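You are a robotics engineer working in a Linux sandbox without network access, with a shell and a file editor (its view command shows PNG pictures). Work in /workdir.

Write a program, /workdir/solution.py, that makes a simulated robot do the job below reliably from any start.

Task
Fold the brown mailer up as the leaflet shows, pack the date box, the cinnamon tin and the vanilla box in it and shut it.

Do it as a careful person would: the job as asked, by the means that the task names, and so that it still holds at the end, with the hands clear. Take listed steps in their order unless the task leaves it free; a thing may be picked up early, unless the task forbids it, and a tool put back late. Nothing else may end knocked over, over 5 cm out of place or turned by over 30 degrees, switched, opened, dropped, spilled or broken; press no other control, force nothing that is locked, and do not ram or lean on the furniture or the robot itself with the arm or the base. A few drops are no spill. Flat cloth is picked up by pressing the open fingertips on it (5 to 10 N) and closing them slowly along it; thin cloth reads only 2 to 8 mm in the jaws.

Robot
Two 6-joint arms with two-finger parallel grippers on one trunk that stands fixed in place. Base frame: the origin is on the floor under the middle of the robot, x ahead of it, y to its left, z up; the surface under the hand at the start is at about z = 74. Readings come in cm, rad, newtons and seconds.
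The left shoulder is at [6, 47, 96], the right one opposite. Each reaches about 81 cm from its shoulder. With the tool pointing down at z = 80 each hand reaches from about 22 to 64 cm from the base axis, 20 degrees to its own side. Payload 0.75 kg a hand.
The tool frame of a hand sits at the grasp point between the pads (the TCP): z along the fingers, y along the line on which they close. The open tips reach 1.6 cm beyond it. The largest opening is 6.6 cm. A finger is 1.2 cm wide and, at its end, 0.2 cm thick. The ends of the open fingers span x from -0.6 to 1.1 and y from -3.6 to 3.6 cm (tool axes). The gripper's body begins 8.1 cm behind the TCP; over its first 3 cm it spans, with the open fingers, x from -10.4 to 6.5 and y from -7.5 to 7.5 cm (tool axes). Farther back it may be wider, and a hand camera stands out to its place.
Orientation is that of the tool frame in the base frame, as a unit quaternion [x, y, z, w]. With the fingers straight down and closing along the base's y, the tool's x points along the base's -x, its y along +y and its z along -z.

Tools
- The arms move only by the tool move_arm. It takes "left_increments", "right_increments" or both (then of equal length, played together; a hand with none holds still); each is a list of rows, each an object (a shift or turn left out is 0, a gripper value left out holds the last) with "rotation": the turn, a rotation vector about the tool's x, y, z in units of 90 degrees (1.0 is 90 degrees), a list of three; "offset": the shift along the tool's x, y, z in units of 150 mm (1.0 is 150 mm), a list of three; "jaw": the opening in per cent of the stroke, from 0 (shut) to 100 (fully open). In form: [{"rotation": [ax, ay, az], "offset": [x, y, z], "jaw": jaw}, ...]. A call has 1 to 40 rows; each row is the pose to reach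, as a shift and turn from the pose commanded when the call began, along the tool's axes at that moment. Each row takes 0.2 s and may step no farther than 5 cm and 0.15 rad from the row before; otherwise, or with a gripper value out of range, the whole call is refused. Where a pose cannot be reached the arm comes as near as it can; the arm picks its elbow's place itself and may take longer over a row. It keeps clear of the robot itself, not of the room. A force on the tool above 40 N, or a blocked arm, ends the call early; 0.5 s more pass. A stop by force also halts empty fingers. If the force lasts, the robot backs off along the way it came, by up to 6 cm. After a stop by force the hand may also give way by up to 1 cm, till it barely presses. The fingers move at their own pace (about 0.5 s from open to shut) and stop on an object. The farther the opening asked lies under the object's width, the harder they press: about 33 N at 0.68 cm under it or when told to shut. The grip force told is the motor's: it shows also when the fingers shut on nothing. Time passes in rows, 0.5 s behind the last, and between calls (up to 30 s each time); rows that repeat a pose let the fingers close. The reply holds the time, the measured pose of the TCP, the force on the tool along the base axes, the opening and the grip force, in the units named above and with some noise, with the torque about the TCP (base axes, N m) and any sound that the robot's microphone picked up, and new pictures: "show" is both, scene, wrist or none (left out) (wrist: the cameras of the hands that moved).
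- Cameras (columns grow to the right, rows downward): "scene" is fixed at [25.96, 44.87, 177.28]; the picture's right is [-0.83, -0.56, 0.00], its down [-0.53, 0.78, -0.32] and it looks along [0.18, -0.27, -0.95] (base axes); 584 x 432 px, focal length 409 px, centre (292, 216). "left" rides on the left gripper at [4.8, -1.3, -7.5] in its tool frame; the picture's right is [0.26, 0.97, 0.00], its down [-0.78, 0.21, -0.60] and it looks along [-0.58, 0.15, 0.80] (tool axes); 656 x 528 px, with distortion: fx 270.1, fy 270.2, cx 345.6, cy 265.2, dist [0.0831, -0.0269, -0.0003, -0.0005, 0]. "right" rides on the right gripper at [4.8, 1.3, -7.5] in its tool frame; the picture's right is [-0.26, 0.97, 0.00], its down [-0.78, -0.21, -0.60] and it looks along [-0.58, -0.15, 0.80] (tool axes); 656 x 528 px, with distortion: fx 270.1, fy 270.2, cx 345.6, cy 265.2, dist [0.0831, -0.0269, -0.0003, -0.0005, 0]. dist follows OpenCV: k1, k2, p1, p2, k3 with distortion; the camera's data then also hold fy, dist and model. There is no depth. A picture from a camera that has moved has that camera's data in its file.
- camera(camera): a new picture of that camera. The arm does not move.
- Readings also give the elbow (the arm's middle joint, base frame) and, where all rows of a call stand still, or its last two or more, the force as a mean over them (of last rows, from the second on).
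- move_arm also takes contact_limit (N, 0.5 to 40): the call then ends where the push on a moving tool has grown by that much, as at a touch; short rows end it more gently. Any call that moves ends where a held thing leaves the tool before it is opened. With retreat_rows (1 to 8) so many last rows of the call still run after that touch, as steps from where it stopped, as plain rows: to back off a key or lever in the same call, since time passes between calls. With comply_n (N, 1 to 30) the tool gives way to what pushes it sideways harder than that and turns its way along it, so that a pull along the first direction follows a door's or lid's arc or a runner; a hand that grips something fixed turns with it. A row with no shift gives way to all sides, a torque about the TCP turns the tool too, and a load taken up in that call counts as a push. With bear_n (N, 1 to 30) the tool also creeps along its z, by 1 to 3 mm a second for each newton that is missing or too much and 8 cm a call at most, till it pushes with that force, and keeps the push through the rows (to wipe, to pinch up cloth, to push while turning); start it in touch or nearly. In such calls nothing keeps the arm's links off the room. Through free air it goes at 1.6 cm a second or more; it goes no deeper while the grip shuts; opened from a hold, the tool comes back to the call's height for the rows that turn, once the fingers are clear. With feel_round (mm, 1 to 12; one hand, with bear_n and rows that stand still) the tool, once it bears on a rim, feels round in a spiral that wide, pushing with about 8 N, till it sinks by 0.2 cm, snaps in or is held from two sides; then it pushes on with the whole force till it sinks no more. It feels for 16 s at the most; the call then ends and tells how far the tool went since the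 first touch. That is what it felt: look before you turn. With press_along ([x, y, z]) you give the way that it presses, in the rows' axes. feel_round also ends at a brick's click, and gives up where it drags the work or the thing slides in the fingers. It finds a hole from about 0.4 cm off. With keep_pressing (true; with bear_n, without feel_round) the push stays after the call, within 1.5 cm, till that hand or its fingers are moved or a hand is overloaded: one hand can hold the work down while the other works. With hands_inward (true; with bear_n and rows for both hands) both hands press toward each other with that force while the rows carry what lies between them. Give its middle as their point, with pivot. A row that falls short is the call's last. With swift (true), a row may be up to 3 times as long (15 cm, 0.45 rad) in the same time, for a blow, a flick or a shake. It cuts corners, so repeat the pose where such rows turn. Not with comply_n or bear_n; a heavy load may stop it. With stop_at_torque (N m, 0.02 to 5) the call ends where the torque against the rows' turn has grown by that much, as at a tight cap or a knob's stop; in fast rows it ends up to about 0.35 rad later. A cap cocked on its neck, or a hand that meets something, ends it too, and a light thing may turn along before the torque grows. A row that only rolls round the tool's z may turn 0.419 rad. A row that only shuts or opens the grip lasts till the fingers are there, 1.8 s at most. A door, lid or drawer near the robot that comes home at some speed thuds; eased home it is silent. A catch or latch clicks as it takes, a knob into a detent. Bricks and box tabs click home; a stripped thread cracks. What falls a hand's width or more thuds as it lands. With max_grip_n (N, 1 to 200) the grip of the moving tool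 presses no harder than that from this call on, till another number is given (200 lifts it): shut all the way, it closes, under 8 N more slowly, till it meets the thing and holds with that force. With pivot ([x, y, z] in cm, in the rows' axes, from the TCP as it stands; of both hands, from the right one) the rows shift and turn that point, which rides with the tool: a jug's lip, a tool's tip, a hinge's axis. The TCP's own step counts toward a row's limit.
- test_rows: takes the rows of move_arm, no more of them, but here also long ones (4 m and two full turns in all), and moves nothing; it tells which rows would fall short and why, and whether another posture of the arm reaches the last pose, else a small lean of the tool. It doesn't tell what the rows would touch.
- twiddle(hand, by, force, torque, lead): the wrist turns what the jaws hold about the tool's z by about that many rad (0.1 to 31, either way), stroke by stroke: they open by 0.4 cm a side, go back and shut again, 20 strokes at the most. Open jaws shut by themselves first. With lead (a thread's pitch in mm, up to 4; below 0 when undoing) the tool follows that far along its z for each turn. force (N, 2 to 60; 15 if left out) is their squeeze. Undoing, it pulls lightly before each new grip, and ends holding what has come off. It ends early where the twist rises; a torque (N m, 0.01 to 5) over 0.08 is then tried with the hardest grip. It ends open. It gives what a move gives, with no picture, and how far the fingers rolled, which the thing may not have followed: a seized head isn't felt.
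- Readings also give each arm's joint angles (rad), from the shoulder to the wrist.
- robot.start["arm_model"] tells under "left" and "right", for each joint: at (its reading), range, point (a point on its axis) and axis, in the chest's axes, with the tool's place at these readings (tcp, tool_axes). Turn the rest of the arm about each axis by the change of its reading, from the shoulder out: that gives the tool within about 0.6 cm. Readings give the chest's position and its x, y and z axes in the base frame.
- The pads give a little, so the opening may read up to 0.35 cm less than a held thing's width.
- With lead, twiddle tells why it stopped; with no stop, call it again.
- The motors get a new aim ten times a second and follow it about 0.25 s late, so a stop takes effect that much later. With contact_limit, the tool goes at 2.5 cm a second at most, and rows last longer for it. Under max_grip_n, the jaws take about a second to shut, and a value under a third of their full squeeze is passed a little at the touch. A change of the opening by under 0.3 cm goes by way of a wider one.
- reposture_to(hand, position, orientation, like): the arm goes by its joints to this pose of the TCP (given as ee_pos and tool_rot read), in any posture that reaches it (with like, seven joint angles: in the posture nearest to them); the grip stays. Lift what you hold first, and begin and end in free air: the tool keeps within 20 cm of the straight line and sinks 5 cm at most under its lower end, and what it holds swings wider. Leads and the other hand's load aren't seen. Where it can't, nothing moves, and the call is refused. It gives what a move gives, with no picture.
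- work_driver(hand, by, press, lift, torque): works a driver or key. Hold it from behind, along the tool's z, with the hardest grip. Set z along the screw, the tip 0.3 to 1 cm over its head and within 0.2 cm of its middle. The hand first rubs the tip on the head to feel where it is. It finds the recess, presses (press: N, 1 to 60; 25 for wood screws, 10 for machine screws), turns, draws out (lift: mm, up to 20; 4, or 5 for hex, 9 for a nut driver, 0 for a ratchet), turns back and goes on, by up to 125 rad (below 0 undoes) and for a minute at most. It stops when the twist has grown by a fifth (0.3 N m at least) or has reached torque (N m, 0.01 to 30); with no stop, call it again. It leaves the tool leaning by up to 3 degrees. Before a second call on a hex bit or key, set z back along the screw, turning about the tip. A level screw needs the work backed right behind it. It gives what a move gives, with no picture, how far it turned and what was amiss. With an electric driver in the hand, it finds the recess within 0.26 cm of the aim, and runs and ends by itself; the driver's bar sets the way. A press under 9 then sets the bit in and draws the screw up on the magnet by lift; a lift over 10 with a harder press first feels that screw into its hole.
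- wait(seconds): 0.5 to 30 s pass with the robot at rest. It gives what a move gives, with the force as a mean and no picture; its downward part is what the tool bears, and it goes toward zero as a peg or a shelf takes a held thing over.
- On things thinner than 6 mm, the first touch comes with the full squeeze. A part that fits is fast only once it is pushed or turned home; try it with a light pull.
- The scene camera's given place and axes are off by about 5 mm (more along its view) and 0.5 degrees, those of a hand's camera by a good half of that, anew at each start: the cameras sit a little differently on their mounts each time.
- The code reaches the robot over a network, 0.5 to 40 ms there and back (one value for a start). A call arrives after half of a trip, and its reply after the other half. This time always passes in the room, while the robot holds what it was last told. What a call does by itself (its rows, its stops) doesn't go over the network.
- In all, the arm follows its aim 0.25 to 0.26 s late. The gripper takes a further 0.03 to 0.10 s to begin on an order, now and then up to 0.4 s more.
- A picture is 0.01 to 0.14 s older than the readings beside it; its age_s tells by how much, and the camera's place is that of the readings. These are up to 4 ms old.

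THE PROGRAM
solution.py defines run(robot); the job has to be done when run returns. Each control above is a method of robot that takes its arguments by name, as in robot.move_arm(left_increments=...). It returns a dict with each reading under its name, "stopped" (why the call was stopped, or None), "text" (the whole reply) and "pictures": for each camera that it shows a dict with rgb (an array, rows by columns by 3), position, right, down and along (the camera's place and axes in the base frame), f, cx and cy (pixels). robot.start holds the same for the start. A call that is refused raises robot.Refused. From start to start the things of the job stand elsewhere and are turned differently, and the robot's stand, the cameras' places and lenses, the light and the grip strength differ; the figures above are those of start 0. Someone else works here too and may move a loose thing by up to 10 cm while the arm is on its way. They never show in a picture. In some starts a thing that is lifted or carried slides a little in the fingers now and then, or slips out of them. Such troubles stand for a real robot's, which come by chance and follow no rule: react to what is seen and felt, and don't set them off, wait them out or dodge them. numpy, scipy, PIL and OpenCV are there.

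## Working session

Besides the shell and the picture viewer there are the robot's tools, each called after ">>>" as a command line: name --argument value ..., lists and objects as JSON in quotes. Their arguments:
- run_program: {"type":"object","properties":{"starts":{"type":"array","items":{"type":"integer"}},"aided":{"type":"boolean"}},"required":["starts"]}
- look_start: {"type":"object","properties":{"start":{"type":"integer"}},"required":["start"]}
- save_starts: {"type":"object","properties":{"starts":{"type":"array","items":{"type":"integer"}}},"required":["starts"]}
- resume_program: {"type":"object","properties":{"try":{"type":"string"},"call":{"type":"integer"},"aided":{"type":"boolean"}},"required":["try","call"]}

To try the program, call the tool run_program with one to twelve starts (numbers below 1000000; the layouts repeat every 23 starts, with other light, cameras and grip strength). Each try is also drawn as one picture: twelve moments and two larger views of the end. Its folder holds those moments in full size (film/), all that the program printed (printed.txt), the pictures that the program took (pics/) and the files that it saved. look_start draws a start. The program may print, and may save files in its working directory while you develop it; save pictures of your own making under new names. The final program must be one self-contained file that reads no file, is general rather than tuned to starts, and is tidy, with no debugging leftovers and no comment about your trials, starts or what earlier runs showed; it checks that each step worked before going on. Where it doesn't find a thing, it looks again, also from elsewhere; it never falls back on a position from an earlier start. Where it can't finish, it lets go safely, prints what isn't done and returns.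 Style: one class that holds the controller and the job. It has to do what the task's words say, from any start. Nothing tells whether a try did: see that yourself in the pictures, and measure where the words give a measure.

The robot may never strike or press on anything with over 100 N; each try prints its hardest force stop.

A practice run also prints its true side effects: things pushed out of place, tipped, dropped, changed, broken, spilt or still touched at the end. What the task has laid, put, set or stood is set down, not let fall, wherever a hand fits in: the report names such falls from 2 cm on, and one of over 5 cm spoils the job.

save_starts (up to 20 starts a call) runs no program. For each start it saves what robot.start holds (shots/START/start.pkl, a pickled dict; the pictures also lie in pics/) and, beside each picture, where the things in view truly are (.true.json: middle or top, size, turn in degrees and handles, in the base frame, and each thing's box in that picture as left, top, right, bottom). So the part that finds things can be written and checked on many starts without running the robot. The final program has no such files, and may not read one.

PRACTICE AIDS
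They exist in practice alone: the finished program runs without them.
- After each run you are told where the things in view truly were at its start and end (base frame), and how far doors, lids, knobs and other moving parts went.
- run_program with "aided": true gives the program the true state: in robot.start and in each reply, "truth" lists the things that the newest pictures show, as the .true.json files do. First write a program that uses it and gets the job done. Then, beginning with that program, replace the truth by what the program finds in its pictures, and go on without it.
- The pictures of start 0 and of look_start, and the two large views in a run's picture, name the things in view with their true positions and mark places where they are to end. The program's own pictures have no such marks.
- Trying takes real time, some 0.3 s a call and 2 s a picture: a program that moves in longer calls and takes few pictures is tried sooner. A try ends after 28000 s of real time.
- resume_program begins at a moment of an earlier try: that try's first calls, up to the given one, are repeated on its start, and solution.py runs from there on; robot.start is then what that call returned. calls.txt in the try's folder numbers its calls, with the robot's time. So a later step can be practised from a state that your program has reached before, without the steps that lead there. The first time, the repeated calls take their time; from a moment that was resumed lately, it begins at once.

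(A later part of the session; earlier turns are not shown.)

```bash
cd /workdir && cat src/p7_job.py
```

```text
    # --------------------------------------------------------------------------- taking hold, letting go

    def begin(self, hand, plans, margin=0.8, things=None):
        """Goes to the start of the first plan that the arm can follow, and returns its further steps."""
        for plan in self.vetted(hand, plans, things, margin):
            self.move(hand, jaw=plan["steps"][0][1])
            self.travel(hand, plan["chain"][0])
            self.confirm()
            return plan["steps"][1:]
        raise RuntimeError(f"the {hand} hand cannot get to its work")

    def confirm(self):
        """Makes sure that a mailer which no hand holds still stands where it was seen."""
        if not self.held:
            seen = self.fit_mailer(self.look("scene"))["box"]
            require(np.linalg.norm((seen - self.box)[:3] @ np.c_[[10, 0, 0, 1], [-10, 0, 0, 1]], axis=0).max() < 1, "the mailer has been moved")

    def grip(self, hand, name):
        """Checks that a panel is between the shut fingers."""
        self.held[hand] = name
        require(self.reply[f"{hand}_width"] > 0.08, f"the {name} is not in the {hand} hand")

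    def pinch(self, hand, name, plans, margin=0.8, things=None):
        """Pinches a panel by the first plan that the arm can follow, and returns the plan's further steps."""
        steps = self.begin(hand, plans, margin, things)
        self.follow(hand, steps[:2], step=1.5)
        self.follow(hand, steps[2:3], hold=4)
        self.grip(hand, name)
        return steps[3:]

    def withdraw(self, hand, back=7):
        self.move(hand, self.aimed(hand) @ shift((0, 0, -back)), step=1.5)

    def let_go(self, hand, opening=4):
        """Opens a pinch, draws the fingers off and takes the hand aside."""
        self.move(hand)
        self.move(hand, jaw=opening, hold=1)
        self.held.pop(hand, None)
        self.withdraw(hand)
        self.park(hand)

    def routes(self, station, folds):
        """Clear ways for the mailer to slide to a station, or to a place beside it that is farther from the goods,
        while creases go to these angles."""
        start, least = footing(self.box), min(self.card_gap({}) - 0.2, 1.0)
        for aside in (0, 1.5, 3, 4, 5, 6, 7.5):
            way = np.array([station[0], station[1] + aside, np.radians(station[2])]) - start
            if self.card_gap({"box": on_table(*start + way), **folds}) < 1.3:
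                continue
            way[2] = (way[2] + np.pi) % (2 * np.pi) - np.pi
            for spin, bow in itertools.product((way[2], way[2] - np.sign(way[2]) * 2 * np.pi), BOWS):
                parts = np.linspace(0, 1, int(max(np.linalg.norm(way[:2]) / 3, abs(spin) / 0.15, 7 * bool(folds))) + 2)[1:]
                states = [{"box": on_table(*start + part * np.r_[way[:2], spin] + abs(np.sin(np.pi * part)) ** 0.6 * np.r_[bow, 0]),
                           **{name: np.interp(part, (0, 1), (self.folds[name], angle)) for name, angle in folds.items()}}
                          for part in parts]
                if abs(spin) < 4 and all(self.card_gap(state) > least for state in states):
                    yield states

    def carry(self, hand, station, folds={}):
        """Slides the mailer to a station by the panel that a hand holds."""
        name = self.held[hand]
        plans = ({"steps": self.holding_steps(hand, name, states), "from": self.aim[hand], "touch": list(PANELS)}
                 for states in self.routes(station, folds))
        plan = next(self.vetted(hand, plans, margin=0.3), None)
        require(plan, "the mailer has no clear way")
        self.follow(hand, plan["steps"], step=1.5, hold=1)
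        self.grip(hand, name)
        self.station = station

    def fetch(self, station, plan_work):
        """Drags the mailer toward a station until there is a plan for some work on it, and returns that plan."""
        for _ in range(4):
            work = plan_work()
            if work:
                return work
            routes = itertools.islice(self.routes(station, {}), 3)
            plan = next(self.vetted("left", (plan for states in routes for plan in self.drag_plans(states))), None)
            require(plan, "the mailer cannot be dragged")
            self.touch_down("left", plan, 10)
            down = self.push["left"]
            self.follow("left", [(frame, jaw, dict(state, push=down)) for frame, jaw, state in plan["steps"][3:]], step=0.8, hold=2)
            self.lift_off("left")
            self.park("left")
            self.observe()
        raise RuntimeError("the mailer is out of reach")

    def hold_front(self, hand):
        """Pinches the front wall and holds it upright, with the mailer pressed on the table."""
        spots, headings = ([(-4, -11), (0, -11)], (60, 50, 70)) if hand == "right" else ([(0, -11), (3, -11)], (90, 110, 70))
        if hand not in self.held:
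            self.pinch(hand, "front", self.pinch_plans("front", spots, headings))
            self.follow(hand, self.holding_steps(hand, "front", [{"front": 90.5, "push": -13 * UP}]), step=0.5, hold=1)
            self.observe()

    def bring_to(self, station):
        """Has the left hand take a mailer with a finished side to a station, unless it stands there."""
        if self.station != station:
            if "right" in self.locked:
                self.hold_front("left")
            else:
                self.pinch("left", "left outer", self.wall_plans("left"), -0.5)
            if "right" in self.held:
                self.let_go("right")
            self.carry("left", station)
            self.let_go("left")
            self.observe("front", "back", *(f"right {wall} ear" for wall in ("front", "back") if "right" not in self.locked))

    # ------------------------------------------------------------------------- the back and front walls

    def creasing_states(self):
        """The states through which the back wall is raised and creased, if the mailer has a clear way."""
        with self.imagining({"left back ear": 45}):
            route = next(self.routes(CREASING, {"back": 90, "left back ear": 0}), None)
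        require(route, "the blank has no clear way")
        return route + [dict(route[-1], **self.creased(angle)) for angle in (120, 150, CREASE)]

    def plan_lifting(self):
        """Plans for holding the blank down and for ploughing its ear up, if all that follows is within reach."""
        scooping = self.scoop_plan(self.creasing_states())
        return scooping and self.plan_ear(scooping)

    def scoop_ear(self):
        """Gets the left back ear off the table and between the left fingers."""
        ear = "left back ear"
        holding, plough = self.fetch(LIFTING, self.plan_lifting)
        self.touch_down("right", holding, 26)
        self.held["right"] = "floor"
        self.observe()
        for _ in range(3):
            if self.folds[ear] < 12:
                self.folds[ear] = max(self.folds[ear], np.degrees(np.arcsin(self.plough("left", plough, 18) / 5.75)) - 20)
                self.note("left", "ploughed %.0f" % self.folds[ear])
        steps = self.begin("left", self.ear_plans(self.creasing_states()), 0.5, self.clutter)
        self.follow("left", steps[:1], step=1.5)
        self.follow("left", steps[1:4], step=0.8)
        self.follow("left", steps[4:], step=0.7, hold=2)
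        self.lift_off("right")
        del self.held["right"]
        self.grip("left", ear)
        self.park("right")

    def take_ear(self):
        ear = "left back ear"
        if "left" in self.held:
            return
        if self.folds["back"] < 25:
            self.scoop_ear()
        else:
            plans = lambda: self.pinch_plans(ear, [(-12.1, 11.1)], (-33, -42, -50), rolls=[-90])
            self.pinch("left", ear, [self.fetch(LIFTING, lambda: next(self.vetted("left", plans(), margin=0.3), None))], 0.3)

    def crease_back(self):
        """Folds the back wall nearly on to the floor, so that it springs back to upright."""
        ear = "left back ear"
        self.take_ear()
        self.carry("left", CREASING, {"back": 90, ear: 0})
        self.observe("back", ear, aloft=True)
        flat = on_table(*footing(self.box))
        states = [dict(self.creased(angle), box=flat) for angle in (90, 100, 110, 120, 130, 140, 150, 158, 165, 171, CREASE)]
        for state in states:
            force = np.interp(state["back"], (90, CREASE), (5, 15))
            state["push"] = force * (self.panel("back", state)[:3, 2] if state["back"] > 125 else -UP)
        steps = self.holding_steps("left", ear, states)
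        self.follow("left", steps[:1], step=0.8)
        ramp = self.begin("right", self.ramp_plans())
        self.move("right", ramp[0][0], step=1.5, hold=1)
        self.follow("left", steps[1:], step=0.8, hold=1)
        self.robot.wait(seconds=14)
        self.follow("left", [(frame, jaw, dict(state, push=-3 * UP)) for frame, jaw, state in steps[-2::-1]], step=1, hold=1)
        self.withdraw("right")
        self.park("right")
        self.grip("left", ear)
        self.folds["right back ear"] = -40
        self.observe("back", "right back ear", "left wing", aloft=True)
        require(self.folds["back"] > 75, "the back wall is not up")

    def front_plans(self):
        """Ways to pinch the front wall by its right end, and to stand it up on a mailer that lies flat."""
        flat = on_table(*place(self.box, (0, 6.15, 0))[:2], footing(self.box)[2]) @ shift((0, -6.15, 0))
        states = [{"front": np.interp(part, (0, 1), (self.folds["front"], 91)), "box": box} for part, box in
                  zip(np.linspace(0, 1, 7)[1:], between(self.box, flat, 99, max(np.arccos(min(self.box[2, 2], 1)), 0.01) / 5.99) + [flat] * 5)]
        return self.pinch_plans("front", [(8.2, -10.9)], (135, 125, 145), states, STROKE)

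    def raise_front(self):
        """Has the right hand stand the front wall up. While that lies flat, the left hand rocks the mailer back."""
        ear = "left back ear"
        if self.folds["front"] < 30:
            self.take_ear()
            self.carry("left", FIRST_SIDE, {ear: 0})
            states = [{"box": self.rocked(angle), ear: np.interp(angle, (20, 90), (0, 45))} for angle in range(11, 67, 11)]
            self.follow("left", self.holding_steps("left", ear, states), step=1.5, hold=1)
            self.assume({"box": self.rocked(-16), "back": self.folds["back"] - 16})
            self.observe("back", ear, "left wing", "right back ear", aloft=True)
        else:
            self.fetch(FIRST_SIDE, lambda: next(self.vetted("right", self.front_plans(), self.clutter, 0.4), None))
        steps = self.pinch("right", "front", self.front_plans(), 0.4, self.clutter)
        if "left" in self.held:
            self.let_go("left")
            self.folds[ear] = 8
        self.follow("right", steps, step=1.5, hold=1)
        if self.station != FIRST_SIDE:
            self.carry("right", FIRST_SIDE)
        self.move("right", push=-12 * UP, hold=1)
        self.observe("back", ear, "left wing", "right back ear")

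    # ------------------------------------------------------------------------------------ the side walls

    def fold_ear(self, side, wall):
        """Creases an ear so far that it springs back to a right angle."""
        ear = f"{side} {wall} ear"
        steps = self.begin("left", self.ear_push_plans(side, wall, 149), -1.0)
        self.follow("left", steps, step=1.2, hold=1)
        self.robot.wait(seconds=12)
        self.follow("left", [(frame, jaw, {ear: state[ear]}) for frame, jaw, state in steps[-2:3:-1]], step=1.5)
        self.withdraw("left")
        self.park("left")
        self.folds[ear] = 90
        self.observe(ear)
        require(self.folds[ear] > 75, f"the {ear} is not in")

    def raise_flap(self, side):
        """Has the right hand lift the mailer, slips a left finger under a side's flap and creases it upward."""
        outer, resting, holding = f"{side} outer", dict(self.folds, box=self.box), self.aimed("right")
        self.move("right", shift(3.5 * UP) @ holding, step=1, hold=1)
        self.assume({"box": self.rocked(12), "front": self.folds["front"] - 12})
        self.observe(aloft=True)
        steps = self.begin("left", self.flap_plans(side), 0)
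        self.follow("left", steps[:1], step=1.5)
        self.follow("left", steps[1:4], step=0.8, hold=1)
        self.move("right", holding, push=-15 * UP, step=1, hold=1)
        self.assume(resting)
        steps = next(self.vetted("left", self.flap_plans(side), margin=-1))["steps"]
        self.follow("left", steps[5:], step=1, hold=1)
        self.robot.wait(seconds=6)
        self.follow("left", steps[-2:5:-1], step=1.5)
        self.withdraw("left")
        self.park("left")
        self.folds[outer] = 42
        self.observe(outer)
        require(self.folds[outer] > 25, f"the {side} flap is not raised")

    def heard(self, sound):
        return sum(line.count(sound) for line in self.reply["text"].splitlines() if line.startswith("heard"))

    def roll_side(self, side):
        """Rolls a side's inner wall over the ears and works its tabs into their slots."""
        sign, creases = SIDE[side], [f"{side} {name}" for name in ("outer", "top", "inner")]
        if self.folds[creases[1]] + self.folds[creases[2]] < 155:
            steps = self.begin("left", self.roll_plans(side), -0.5)
            self.follow("left", steps[:6], step=1.2)
            self.follow("left", steps[6:13], step=0.8, hold=1)
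        else:
            self.follow("left", self.begin("left", self.wall_plans(side), -0.5)[:1])
        upright = self.aimed("left")[:3, :3]
        inward = np.sign(upright[:, 1] @ self.box[:3, 0]) * -sign

        def straddling(height, gap, lean=0):
            frame = pose(upright, place(self.box, (10.47 * sign, -1, height)))
            return turn(self.box[:3, 1], sign * lean, frame[:3, 3]) @ frame @ shift((0, inward * gap / 2, 0) - TIP)

        self.drive({"left": [(straddling(3.4, 3), np.zeros(3), 3), (straddling(3.5, 2), np.zeros(3), 2)]}, 0.45)
        clicks = self.heard("click")
        self.move("left", straddling(3.6, 1.5), jaw=0, step=0.4, hold=3)
        for lean, jaw in ((4, 0), (-6, 0), (-12, 0), (-17, 0), (-12, 2.2), (-2, 1.7), (-2, 0), (-14, 0)):
            clicks += self.heard("click")
            if clicks < 2:
                self.move("left", straddling(3.6, 0.9, lean), jaw=jaw, step=0.4, hold=2)
            else:
                break
        self.move("left", straddling(3.6, 0.8), jaw=0, step=0.4, hold=1)
        self.note("left", f"rolled: clicks {clicks}")
        self.assume(dict(zip(creases, (90, 80, 100))))
        self.let_go("left")
        self.observe(*creases)
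        require(self.folds[creases[0]] > 80 and self.folds[creases[1]] + self.folds[creases[2]] > 165, f"the {side} wall is not locked")
        self.assume({**dict(zip(creases, (90, 80, 100))), f"{side} front ear": 90, f"{side} back ear": 90})
        self.locked.append(side)

    def lock_side(self, side):
        """Makes a side wall, while the right hand holds the front wall upright."""
        if side == "right":
            self.bring_to(SECOND_SIDE)
            self.hold_front("right")
        elif "right" not in self.held:
            self.raise_front()
        for wall in ("back", "front"):
            if self.folds[f"{side} {wall} ear"] < 75:
                self.fold_ear(side, wall)
        if self.folds[f"{side} outer"] < 25:
            self.raise_flap(side)
        self.roll_side(side)

    # -------------------------------------------------------------------------------------- the wings

    def fold_wing(self, side):
        """Creases a wing so far that it springs back to a right angle, while the other hand holds the mailer."""
        hand, wing, inward, toward = OTHER[side], f"{side} wing", 90 + 90 * SIDE[side], -SIDE[side]
        self.bring_to(SECOND_SIDE)
        self.hold_front(side)
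        self.observe(wing)
        states = [{wing: angle, "lid": lid} for angle, lid in zip(np.linspace(self.folds[wing], 148, 9),
                                                                 (0, 10, 14, 14, 14, 12, 8, 4, 0))]
        facings = [((inward - 10 * toward, 65, roll), (inward + 30 * toward, 65, roll)) for roll in (0, 180, 90, -90)]
        steps = self.begin(hand, self.push_plans(wing, (14.3 * SIDE[side], 20.7), states, facings, 3.0), 0.5)
        self.follow(hand, steps, step=1.2, hold=1)
        self.robot.wait(seconds=12)
        self.follow(hand, [(frame, jaw, {wing: state[wing]}) for frame, jaw, state in steps[-2:3:-1]], step=1.5)
        self.withdraw(hand)
        self.park(hand)
        self.assume({wing: 90, "lid": 0})
        self.observe(wing, "lid")
        require(self.folds[wing] > 78, f"the {wing} is not folded in")
        if side == "right":
            self.let_go(side)
            self.observe()

    # ------------------------------------------------------------------------------------------ packing

    def take(self, name):
        """Takes a good from where it lies, and lifts it."""
        self.find_goods()
        require(name in self.goods, f"the {name} is not to be seen")
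        spot, others = self.goods[name], self.arm_points("left", self.aim["left"], STROKE)
        plan = next(self.vetted("right", self.taking_plans(name), np.vstack(others), 0.1), None)
        require(plan, f"the {name} is out of reach")
        self.move("right", jaw=plan["steps"][0][1])
        self.travel("right", plan["chain"][0])
        seen = self.fit_good(name, spot, (0.6, 0.6, 0, 0, 0, 0.08))
        require(seen is not None, f"the {name} has been moved")
        error = seen @ np.linalg.inv(spot)
        self.note("right", f"take {name} seen {(np.linalg.inv(spot) @ seen)[:2, 3]}")
        require(np.abs(place(error, place(spot, good_points(name))) - place(spot, good_points(name))).max() < 1.5, f"the {name} has been moved")
        high, low, taking = (error @ frame for frame in plan["path"])
        self.move("right", low)
        self.move("right", taking, step=0.8, hold=1)
        self.move("right", jaw=0, hold=4)
        self.load = {"name": name, "in hand": plan["in hand"], "from": plan["chain"][0], "back": taking}
        self.note("right", "gripped")
        require(abs(self.reply["right_width"] - GOODS[name][1] + 0.1) < 0.4, f"the {name} is not in the hand")
        self.move("right", low, high, step=1.8, hold=1)

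    def put_back(self):
        """Sets the good that the right hand holds down where it was taken."""
        if self.reply["right_width"] > 1:
            if self.here("right")[2, 3] > self.load["back"][2, 3] + 1 or np.linalg.norm((self.here("right") - self.load["back"])[:2, 3]) > 2:
                self.move("right", shift(max(TABLE + 13 - self.here("right")[2, 3], 0) * UP) @ self.aimed("right"), step=1.5)
                self.travel("right", self.load["from"])
            self.move("right", shift(0.2 * UP) @ self.load["back"], step=1.2, hold=1)
            self.move("right", jaw=STROKE, hold=2)
        self.load = None

    def pack(self, name):
        """Takes a good and sets it down in the mailer."""
        self.bring_to(PACKING)
        self.take(name)
        steps = self.begin_setting(name)
        self.move("right", steps[1][0], step=1.8, hold=1)
        seen = self.fit_good(name, self.here("right") @ self.load["in hand"], (0.6, 0.1, 0.2, 0, 0.08, 0.02))
        require(seen is not None and self.reply["right_width"] > 1, f"the {name} has left the hand")
        slid = (np.linalg.inv(self.here("right") @ self.load["in hand"]) @ seen)[0, 3]
        self.note("right", f"slid {slid:.2f}")
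        if abs(slid) > 0.3:
            self.load["in hand"] = self.load["in hand"] @ shift((slid, 0, 0))
            steps = self.begin_setting(name, self.aim["right"])
        self.move("right", steps[1][0], steps[2][0], step=1.2, hold=1)
        self.move("right", steps[3][0], step=0.4, hold=1)
        self.note("right", "down")
        spot = self.here("right") @ self.load["in hand"]
        require(spot[2, 3] < (steps[3][0] @ self.load["in hand"])[2, 3] + 1.2, f"the {name} does not go in")
        self.move("right", jaw=steps[3][1], hold=2)
        self.load = None
        self.follow("right", steps[2::-1], step=1.5)
        self.check_packed(name, spot)

    def begin_setting(self, name, start=None):
        plans = self.setting_plans(name, self.load["in hand"])
        if start is None:
            plan = next(self.vetted("right", plans, margin=0.1), None)
            require(plan, f"the {name} cannot be set down")
            self.travel("right", plan["chain"][0])
        else:
            plan = next(self.vetted("right", (dict(plan, steps=plan["steps"], **{"from": self.track("right", start, [plan["steps"][0][0]])[-1]}) for plan in plans), margin=-0.2), None)
            require(plan, f"the {name} has slid too far")
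        return plan["steps"]

    def check_packed(self, name, spot):
        self.approach("right", self.viewpoints("right", self.box[:3, 3] - 3 * self.box[:3, 1], 0, 0, 24))
        level = shift((CARD + sum(GOODS[other][2] for other in self.packed)) * UP) @ on_table(*footing(spot))
        seen = self.fit_good(name, level, (1, 1, 0, 0, 0, 0.15))
        self.park("right")
        self.observe()
        require(seen is not None, f"the {name} is not in the mailer")
        self.note("right", f"packed at {footing(np.linalg.inv(self.box) @ seen)}")
        self.packed.append(name)

    # ------------------------------------------------------------------------------------------ the lid

    def crease_flap(self):
        """Bends the tuck flap over, so far that it springs back half of the way and stays springy."""
        states = [{"flap": angle, "lid": 0.1 * angle} for angle in np.linspace(self.folds["flap"], 86, 11)[1:]]
        steps = self.pinch("left", "flap", self.pinch_plans("flap", [(-6.4, 29.8)], (-35, -25, -15), states, 4.0), 0.2)
        self.follow("left", steps, step=1.2, hold=1)
        self.robot.wait(seconds=10)
        self.follow("left", steps[-2:4:-1], step=1.5)
        self.let_go("left", 3)
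        self.assume({"flap": 48, "lid": 0})
        self.observe("flap", "lid")
        require(self.folds["flap"] > 30, "the tuck flap is not creased")

    def shut_lid(self):
        """The right hand guides the flap in behind the front wall while the left one pushes the lid shut."""
        self.bring_to(PACKING)
        if self.folds["flap"] < 35:
            self.crease_flap()
        pushing, tucking = list(self.lid_plans()), list(self.tuck_plans())
        lid = self.begin("left", pushing, 0.3)
        self.move("left", lid[0][0], step=1.0)
        flap = self.begin("right", tucking, 0.1)
        self.follow("right", flap[:2], step=1.0, hold=1)
        self.follow("right", flap[2:6], step=0.8, hold=1)
        self.follow("left", lid[1:2], step=0.8, hold=1)
        self.follow_all({"left": lid[2:11], "right": flap[6:]}, step=0.6, hold=1)
        self.withdraw("right")
        self.follow("left", lid[11:], step=0.6, hold=1)
        self.move("left", push=-10 * UP, hold=2)
        self.robot.wait(seconds=8)
        self.move("left")
        self.withdraw("left")
        for hand in HANDS:
            self.park(hand)
        self.observe("lid", "flap")
        require(self.folds["lid"] > 85, "the lid is not shut")

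    # ------------------------------------------------------------------------------------------ the job

    def stages(self):
        """The parts of the job in their order, each with what it is to bring about."""
        return [("the blank found", self.calibrate), ("the back wall up", self.crease_back),
                *((f"the {side} wall locked", functools.partial(self.lock_side, side)) for side in HANDS),
                *((f"the {side} wing folded", functools.partial(self.fold_wing, side)) for side in HANDS[::-1]),
                *((f"the {name} packed", functools.partial(self.pack, name)) for name in GOODS),
                ("the lid shut", self.shut_lid)]

    def release(self, keeping=()):
        """Sets down what is carried and takes the hands aside, except those that keep their pinch."""
        for hand in HANDS:
            if hand in keeping:
                continue
            self.resume(hand)
            if hand == "right" and self.load:
                self.put_back()
            with contextlib.suppress(RuntimeError):
                if 0.08 < self.reply[f"{hand}_width"] < 3:
                    self.move(hand, jaw=3, hold=1)
                self.withdraw(hand)
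            if self.held.pop(hand, None):
                self.station = None
            self.park(hand)

    def recover(self, thorough):
        """Gets ready for another attempt, and looks how things stand."""
        holds = not thorough and self.held.get("right") == "front" and self.reply["right_width"] > 0.08 and self.box[2, 2] > 0.99
        self.release(["right"] * holds)
        if not holds:
            self.station = None
        if self.box is not None and self.tints:
            self.observe(*(name for name in list(PANELS)[1:] if name.split()[0] not in self.locked or "wing" in name))
            self.find_goods()

    def job(self, done=0):
        stages = self.stages()
        for number, (goal, stage) in list(enumerate(stages))[done:]:
            for attempt in range(ATTEMPTS):
                try:
                    if attempt:
                        self.recover(attempt % 2 == 0)
                    stage()
                    break
                except (RuntimeError, self.robot.Refused) as trouble:
                    self.report(goal, trouble)
            else:
                with contextlib.suppress(RuntimeError, self.robot.Refused):
                    self.release()
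                print("Not done:", ", ".join(goal for goal, _ in stages[number:]))
                return
            self.reached(number)
        print("The mailer is folded, packed and shut.")
```

```bash
cd /workdir && cat src/p2_see.py src/p3_way.py
```

```text
    # ----------------------------------------------------------------------------------------- seeing

    def look(self, camera):
        """A new picture, with its camera's calibrated pose."""
        view = dict(self.robot.camera(camera=camera)["pictures"][camera], camera=camera)
        view["given"] = pose(np.c_[view["right"], view["down"], view["along"]], view["position"])
        if camera in HANDS:
            view["readings"] = self.joints(camera) - self.zero[camera]
            view["given"] = np.linalg.inv(self.forward(camera, view["readings"])) @ view["given"]
        view["log"] = np.log(cv2.GaussianBlur(view["rgb"].astype(np.float32), (0, 0), 0.7) + 4)
        return self.posed(view)

    def posed(self, view):
        camera = view["camera"]
        frame = view["given"] @ nudge(self.mount[camera])
        if camera in HANDS:
            frame = self.forward(camera, view["readings"] + self.zero[camera]) @ frame
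        return dict(view, pose=frame)

    @staticmethod
    def card_shade(view, brown_spots):
        """An image in which card is higher than the table, and the mask of where it is one or the other."""
        red, green, blue = np.moveaxis(view["log"], -1, 0)
        hue, warmth = 0.7 * (green - blue) - (red - green), red - blue
        pixels = project(view, brown_spots)
        values = np.array([sample(image, pixels, 0) for image in (hue, warmth, green)])
        usual = np.median(values[:, (values[1] > 0.15) & (values[2] > 3.9)], axis=1)
        brown = (np.abs(hue - usual[0]) < 0.17) & (np.abs(warmth - usual[1]) < 0.27) & (green > usual[2] - 0.8)
        return hue + 0.12 * green, brown

    @staticmethod
    def match_edges(view, shade, usable, points, normals, reach, least):
        """Searches across the model's edges for the steepest fall of `shade`. Returns the points that found
        one, the pixels of those falls and the edges' normals in the picture."""
        pixels = project(view, points)
        run = project(view, points + 0.1 * np.cross(UP, normals)) - pixels
        across = unit(run[:, ::-1] * (1, -1) + 1e-9)
        across *= np.sign(((project(view, points + 0.1 * normals) - pixels) * across).sum(1))[:, None]
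        line = pixels[:, None] + across[:, None] * np.arange(-reach - 3, reach + 4)[:, None]
        windows = np.lib.stride_tricks.sliding_window_view
        fall = windows(sample(shade, line), 7, 1) @ np.array([1, 1, 1, 0, -1, -1, -1]) / 3
        fall *= windows(sample(usable.astype(np.float32), line) > 0.9, 7, 1)[..., [0, -1]].all(-1)
        best = fall[:, 1:-1].argmax(1) + 1
        before, peak, after = (fall[np.arange(len(best)), best + k] for k in (-1, 0, 1))
        offset = best - reach + np.clip((before - after) / np.minimum(2 * (before - 2 * peak + after), -1e-6), -1, 1)
        found = peak > least
        return points[found], (pixels + across * offset[:, None])[found], across[found]

    @staticmethod
    def misses(view, match, moved=np.eye(4)):
        points, pixels, across = match
        return ((project(view, place(moved, points)) - pixels) * across).sum(1)

    @staticmethod
    def blank_edges(step=0.6):
        corners = HALF_OUTLINE + [(-u, v) for u, v in HALF_OUTLINE[-2::-1]]
        points, normals = along_edges(corners, step)
        return points + CARD * UP, normals

    def search_blank(self, view, middle, span, yaws):
        """The pose at which the flat blank's outline best fits a picture laid on the table."""
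        cell, half = 0.4, 85
        steps = np.arange(-half - round(span / cell), half + round(span / cell) + 1) * cell
        grid = np.stack(np.broadcast_arrays(middle[0] + steps, middle[1] + steps[:, None], TABLE + CARD), -1)
        shade, brown = self.card_shade(view, grid[half:-half:2, half:-half:2].reshape(-1, 3))
        pixels = project(view, grid)
        flat = cv2.GaussianBlur(sample(shade, pixels), (0, 0), 1.0)
        usable = cv2.erode((sample(brown, pixels, 0) > 0).astype(np.float32), np.ones((5, 5)))
        slopes = np.clip(np.stack(np.gradient(flat)[::-1], -1), -0.025, 0.025) * usable[..., None]
        slopes = cv2.GaussianBlur(slopes, (0, 0), 1.2)
        points, normals = self.blank_edges()
        results = []
        for yaw in yaws:
            template = np.zeros((2 * half + 1, 2 * half + 1, 2), np.float32)
            column, row = (np.round(points @ about_z(yaw).T / cell).astype(int)[:, :2] + half).T
            template[row, column] = -(normals @ about_z(yaw).T)[:, :2]
            _, score, _, (column, row) = cv2.minMaxLoc(cv2.matchTemplate(slopes, template, cv2.TM_CCORR))
            results.append((score, *grid[row + half, column + half, :2], yaw))
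        return on_table(*max(results)[1:])

    def fit_blank(self, view, frame, freedom):
        """Refines where the flat blank lies as this view has it. Returns that pose and the matched edges."""
        points, normals = self.blank_edges()
        shade, brown = self.card_shade(view, place(frame, points * 0.6))
        scale = view["f"] / np.linalg.norm(view["pose"][:3, 3] - frame[:3, 3])
        local = dict(view, pose=np.linalg.inv(frame) @ view["pose"])
        change = np.zeros(6)
        for reach in (1.6, 1.1, 0.7, 0.4, 0.3):
            reach = max(round(reach * scale), 3)
            moved = dict(view, pose=np.linalg.inv(nudge(change * freedom)) @ local["pose"])
            match = self.match_edges(moved, shade, brown, points, normals, reach, 0.04)
            change = least_squares(lambda x: np.r_[self.misses(local, match, nudge(x * freedom)), x], change,
                                   loss="cauchy", f_scale=max(reach / 5, 0.7)).x
        good = np.abs(self.misses(local, match, nudge(change * freedom))) < 1.5
        return frame @ nudge(change * freedom), tuple(part[good] for part in match)

    def find_blank(self):
        """Finds the flat blank in the scene camera's picture."""
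        view = self.look("scene")
        frame = self.search_blank(view, (42, 15), 32, np.radians(np.arange(0, 360, 4)))
        frame, match = self.fit_blank(view, frame, np.array([1, 1, 0, 0, 0, 0.1]))
        if len(match[0]) < 70:
            raise RuntimeError("the blank is not to be seen")
        self.box = frame
        self.learn_tints(view)
        return view, match

    def match_fingers(self, views):
        """The edges of the open fingertips in a hand's pictures, in the tool's frame."""
        hand = views[0]["camera"]
        mirror = np.array([1, -SIDE[hand], 1])
        edges = [along_edges(corners, 0.08, 0.5) for corners in FINGER_OUTLINES]
        points, normals = (np.vstack(part) for part in zip(*edges))
        points, normals = (points + TIP[2] * UP) * mirror, -normals * mirror
        dark = -np.sqrt(np.mean([view["rgb"].max(2) for view in views], 0)).astype(np.float32)
        local, change = dict(views[0], pose=views[0]["given"]), np.zeros(3)
        for reach in (20, 10, 5):
            moved = dict(local, pose=shift(-change) @ local["pose"])
            match = self.match_edges(moved, dark, dark < 0, points, normals, reach, 1.0)
            change = least_squares(lambda x: np.r_[self.misses(local, match, shift(x)), x], change,
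                                   loss="cauchy", f_scale=reach / 4).x
        return match

    def adjust(self, sightings, fingers):
        """Fits the joints' zeros, the cameras' mounts and the blank's pose to all that was seen of it."""
        spread = np.r_[[0.03] * 12, ([0.3] * 3 + [0.008] * 3) * 2, 0.5, 0.5, 1.0, [0.008] * 3, 2, 2, 0.05]
        start = self.box

        def errors(scaled):
            values = scaled * spread
            self.zero["left"], self.zero["right"], self.mount["left"], self.mount["right"], self.mount["scene"] = (
                values[:30].reshape(5, 6))
            self.box = start @ nudge(np.array([*values[30:32], 0, 0, 0, values[32]]))
            blank = [self.misses(self.posed(view), match, self.box) for view, match in sightings]
            tips = [2 * self.misses(dict(view, pose=view["given"] @ nudge(self.mount[view["camera"]])), match)
                    for view, match in fingers]
            return np.concatenate(blank + tips)

        def softened(scaled):
            error = errors(scaled)
            return np.r_[error / (1 + (error / 2) ** 2) ** 0.25, 6 * scaled]

        before = dict(self.zero)
        error = errors(least_squares(softened, np.zeros(len(spread)), max_nfev=30).x)
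        for hand in HANDS:
            self.aim[hand] = self.aim[hand] + self.zero[hand] - before[hand]
        return np.median(np.abs(error))

    # ------------------------------------------------------------------------------------ keeping clear

    def arm_points(self, hand, q, jaw):
        """The fingers, the rest of the hand and the arm's links, as balls."""
        frame, joints, _ = self.links(hand, q)
        fingers, palm = (place(frame, np.vstack([half, half * (1, -1, 1)]))
                         for half in (FINGER[0] + (0, jaw / 2, 0), np.vstack([part[0] for part in PALM])))
        links = np.vstack([np.linspace(joints[3], joints[2], 8), np.linspace(joints[2], joints[0], 8)])
        return balls(fingers), balls(palm), balls(links, ARM_RADIUS)

    def panel(self, name, state={}):
        """Where a panel of the blank's drawing is. A state may name other folds and another place of the box."""
        return state.get("box", self.box) @ panel_frames({**self.folds, **state})[name]

    def card_points(self, state={}, names=PANELS):
        """Points all over these panels of the mailer."""
        if self.box is None or not names:
            return NOTHING
        box, frames = state.get("box", self.box), panel_frames({**self.folds, **state})
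        return balls(np.vstack([place(box @ frames[name], PANEL_POINTS[name]) for name in names]), CARD / 2)

    def assume(self, state):
        self.box = state.get("box", self.box)
        self.folds = {name: state.get(name, angle) for name, angle in self.folds.items()}

    @contextlib.contextmanager
    def imagining(self, state):
        before = dict(self.folds, box=self.box)
        self.assume(state)
        try:
            yield
        finally:
            self.assume(before)

    def surroundings(self, hand):
        """All that a hand must keep off besides the mailer."""
        other = OTHER[hand]
        return np.vstack([self.clutter, *self.arm_points(other, self.aim[other], self.jaw[other])])

    def clearance(self, hand, q, jaw, things, touched=NOTHING):
        """How near (cm) the arm comes to the table, the stand and things; the fingers may meet `touched`."""
        frame = self.forward(hand, q)

        def gap(others, solids, inner):
            local = (others[:, :3] - frame[:3, 3]) @ frame[:3, :3]
            near = np.abs(local + (0, 0, 10)).max(1) < 22
            local = local[near]
            local[:, 1] = np.abs(local[:, 1]) - inner
            return min(((planes[:, :3] @ local.T + planes[:, 3:]).max(0) - others[near, 3]).min(initial=9)
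                       for _, planes in solids)

        fingers, palm, links = self.arm_points(hand, q, jaw)
        column = balls(self.shoulder[hand] - np.outer((0, 5, 10), UP), 6.0)
        everything = np.vstack([things, touched])
        parts = np.vstack([fingers, palm, links[:12]])
        stand = np.hypot(np.maximum(parts[:, 0] - STAND_FRONT, 0), np.maximum(parts[:, 2] - STAND_TOP, 0))
        tall = everything[everything[:, 2] + everything[:, 3] > links[:, 2].min() - 9]
        arm = cdist(links[:, :3], tall[:, :3]) - tall[:, 3] - ARM_RADIUS
        return min(gap(things, [FINGER], jaw / 2), gap(np.vstack([everything, column]), PALM, 0), arm.min(initial=9),
                   (stand - parts[:, 3]).min() - 0.5, palm[:, 2].min() - TABLE, links[:, 2].min() - ARM_RADIUS - TABLE,
                   fingers[:, 2].min() - TABLE + 3 * (len(touched) > 0))

    def travel(self, hand, goal):
        """Takes the arm to these joint angles by a way that is clear."""
        things, start = np.vstack([self.surroundings(hand), self.card_points()]), self.aim[hand]

        def room(q):
            gap = self.clearance(hand, q, self.jaw[hand], things)
            if hand == "right" and self.load:
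                points = place(self.forward(hand, q) @ self.load["in hand"], good_points(self.load["name"]))
                gap = min(gap, (cdist(points, things[:, :3]) - things[:, 3]).min() - 0.5, points[:, 2].min() - TABLE)
            return gap

        def clear(a, b):
            for q in np.linspace(a, b, int(np.abs(b - a).max() / 0.05) + 2):
                margins = [end + 4 * np.abs(q - at).max() for end, at in zip(ends, (start, goal))]
                if room(q) < min(2.5, *margins):
                    return False
            return True

        ends = [room(q) - 0.3 for q in (start, goal)]
        raised = [[q - (0, lift, 0, 0, 0, 0) for q in (start, goal)] for lift in (0.15, 0.3, 0.5, 0.8)]
        routes = [[]] + [route for pair in raised for route in (pair[:1], pair[1:], pair)]
        chance = np.random.default_rng(0)
        routes += [[np.clip(q + chance.normal(0, (0.25, 0.25, 0.3, 0.5, 0.5, 0.5)), LOW, HIGH) for q in raised[k % 4]]
                   for k in range(300)]
        for route in routes:
            stops = [start, *route, goal]
            if all(clear(a, b) for a, b in zip(stops, stops[1:])):
                for q in stops[1:]:
                    self.swing(hand, q)
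                return
        raise RuntimeError(f"the {hand} arm has no clear way")

    def card_gap(self, state):
        """How near (cm) the mailer comes to the stand and to the goods on their board."""
        points = self.card_points(state)[:, :3]
        stand = np.hypot(np.maximum(points[:, 0] - STAND_FRONT, 0),
                         np.maximum(np.maximum(points[:, 2] - STAND_TOP, STAND_BOTTOM - points[:, 2]), 0))
        return min(stand.min(), cKDTree(points).query(self.clutter[:, :3], distance_upper_bound=9)[0].min(initial=9))

    def vetted(self, hand, plans, things=None, margin=0.8):
        """Those plans that the arm can follow clear of everything, each with its joint angles. A plan has steps:
        a tool pose, an opening and the mailer's state. It names the panels that the fingers touch, and may say
        that it goes on from given joint angles, and which poses must be in reach later."""
        things = self.surroundings(hand) if things is None else things
        for plan in plans:
            path, jaws, states = zip(*plan["steps"])
            touch = plan.get("touch", ())
            rest = [name for name in PANELS if name not in touch]
            if "from" in plan:
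                chains = [self.track(hand, plan["from"], path, 99, 9)[1:]]
            else:
                chains = [self.track(hand, q, path[1:], 99, 9) for q in self.postures(hand, path[0])
                          if self.leeway(q[None]) > 0.03]
            chains = [chain for chain in chains if self.leeway(chain) > 0.03
                      and self.leeway(self.track(hand, chain[-1], plan.get("later", ()), 5, 0.25)) > 0.03]
            chains.sort(key=lambda chain: 0.02 * np.abs(chain[0] - self.aim[hand]).sum() - min(self.leeway(chain), 0.3))
            for chain in chains:
                if all(self.clearance(hand, q, jaw, np.vstack([things, self.card_points(state, rest)]),
                                      self.card_points(state, touch)) > margin
                       for q, jaw, state in list(zip(chain, jaws, states))[::-1]):
                    yield dict(plan, chain=chain, path=path)
                    break

    def approach(self, hand, plans, things=None):
        """Goes to the start of the first plan that the arm can follow, and returns it."""
        for plan in self.vetted(hand, plans, things):
            self.travel(hand, plan["chain"][0])
            return plan
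        raise RuntimeError(f"the {hand} hand cannot get to its work")

    @staticmethod
    def stay_at(frame):
        return {"steps": [(frame, STROKE, {})]}

    def follow(self, hand, steps, **options):
        self.follow_all({hand: steps}, **options)

    def follow_all(self, plans, **options):
        """Takes one hand or both through steps of their plans."""
        self.drive({hand: [(frame, state.get("push", np.zeros(3)), jaw) for frame, jaw, state in steps]
                    for hand, steps in plans.items()}, **options)
        for steps in plans.values():
            self.assume(steps[-1][2])

    def bearing(self, hand, point):
        """The heading (degrees) from the shoulder to a point."""
        x, y, _ = point - self.shoulder[hand]
        return np.degrees(np.arctan2(y, x))

    def park(self, hand):
        """Takes the hand aside, out of the scene camera's view of the work."""
        self.approach(hand, [self.stay_at(tool((32, -60 * SIDE[hand], TABLE + 26), -25 * SIDE[hand], 5))])

    # ------------------------------------------------------------------------------------ calibration

    def viewpoints(self, hand, target, roll, tilt, height):
        """Tool poses from which the hand's camera looks at a point on the table, or as near it as it can."""
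        axis = np.array([-0.58, -0.15 * SIDE[hand], 0.8])
        home = unit((self.shoulder[hand] - target) * (1, 1, 0))
        for back in (0, 5, 10, 15, 20, -6, -12):
            for swerve in (0, 25, -25):
                frame = tool(target + back * home + height * UP, self.bearing(hand, target) + swerve, tilt, roll)
                eye, sight = place(frame, (4.8, 0, -7.5)), frame[:3, :3] @ axis
                seen = eye + sight * (eye[2] - TABLE) / max(-sight[2], 0.6)
                yield self.stay_at(shift((target + back * home - seen) * (1, 1, 0)) @ frame)

    def calibrate(self):
        """Learns where hands and cameras truly are from pictures of the flat blank."""
        stations = ((0, 0, 16, 4), (75, 20, 12, 8), (0, 25, 12, 14), (-75, 35, 10, 0), (-70, 0, 16, 12),
                    (0, -15, 12, -3), (90, 45, 12, 2))
        for hand in HANDS:
            self.move(hand, jaw=STROKE)
            self.park(hand)
        sightings, fingers = [self.find_blank()], []
        for hand in HANDS:
            views = []
            for roll, tilt, height, v in stations:
                try:
                    self.approach(hand, self.viewpoints(hand, place(self.box, (0, v, 0)), roll, tilt, height))
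                except RuntimeError:
                    continue
                views.append(self.look(hand))
                yaw = footing(self.box)[2]
                frame = self.search_blank(views[-1], self.box[:2, 3], 8, yaw + np.radians(np.arange(-12, 13, 2)))
                match = self.fit_blank(views[-1], frame, np.array([1, 1, 1, 0.05, 0.05, 0.05]))[1]
                if len(match[0]) > 60:
                    sightings.append((views[-1], match))
            require(len(views) > 2, f"the {hand} hand cannot get over the blank")
            fingers.append((views[0], self.match_fingers(views)))
            self.park(hand)
        before = self.box
        sightings.append(self.find_blank())
        require(np.abs(place(self.box, PANEL_POINTS["lid"]) - place(before, PANEL_POINTS["lid"])).max() < 0.5, "the blank has been moved")
        require(self.adjust(sightings, fingers) < 1.2, "the cameras do not agree")
        self.find_goods()
```

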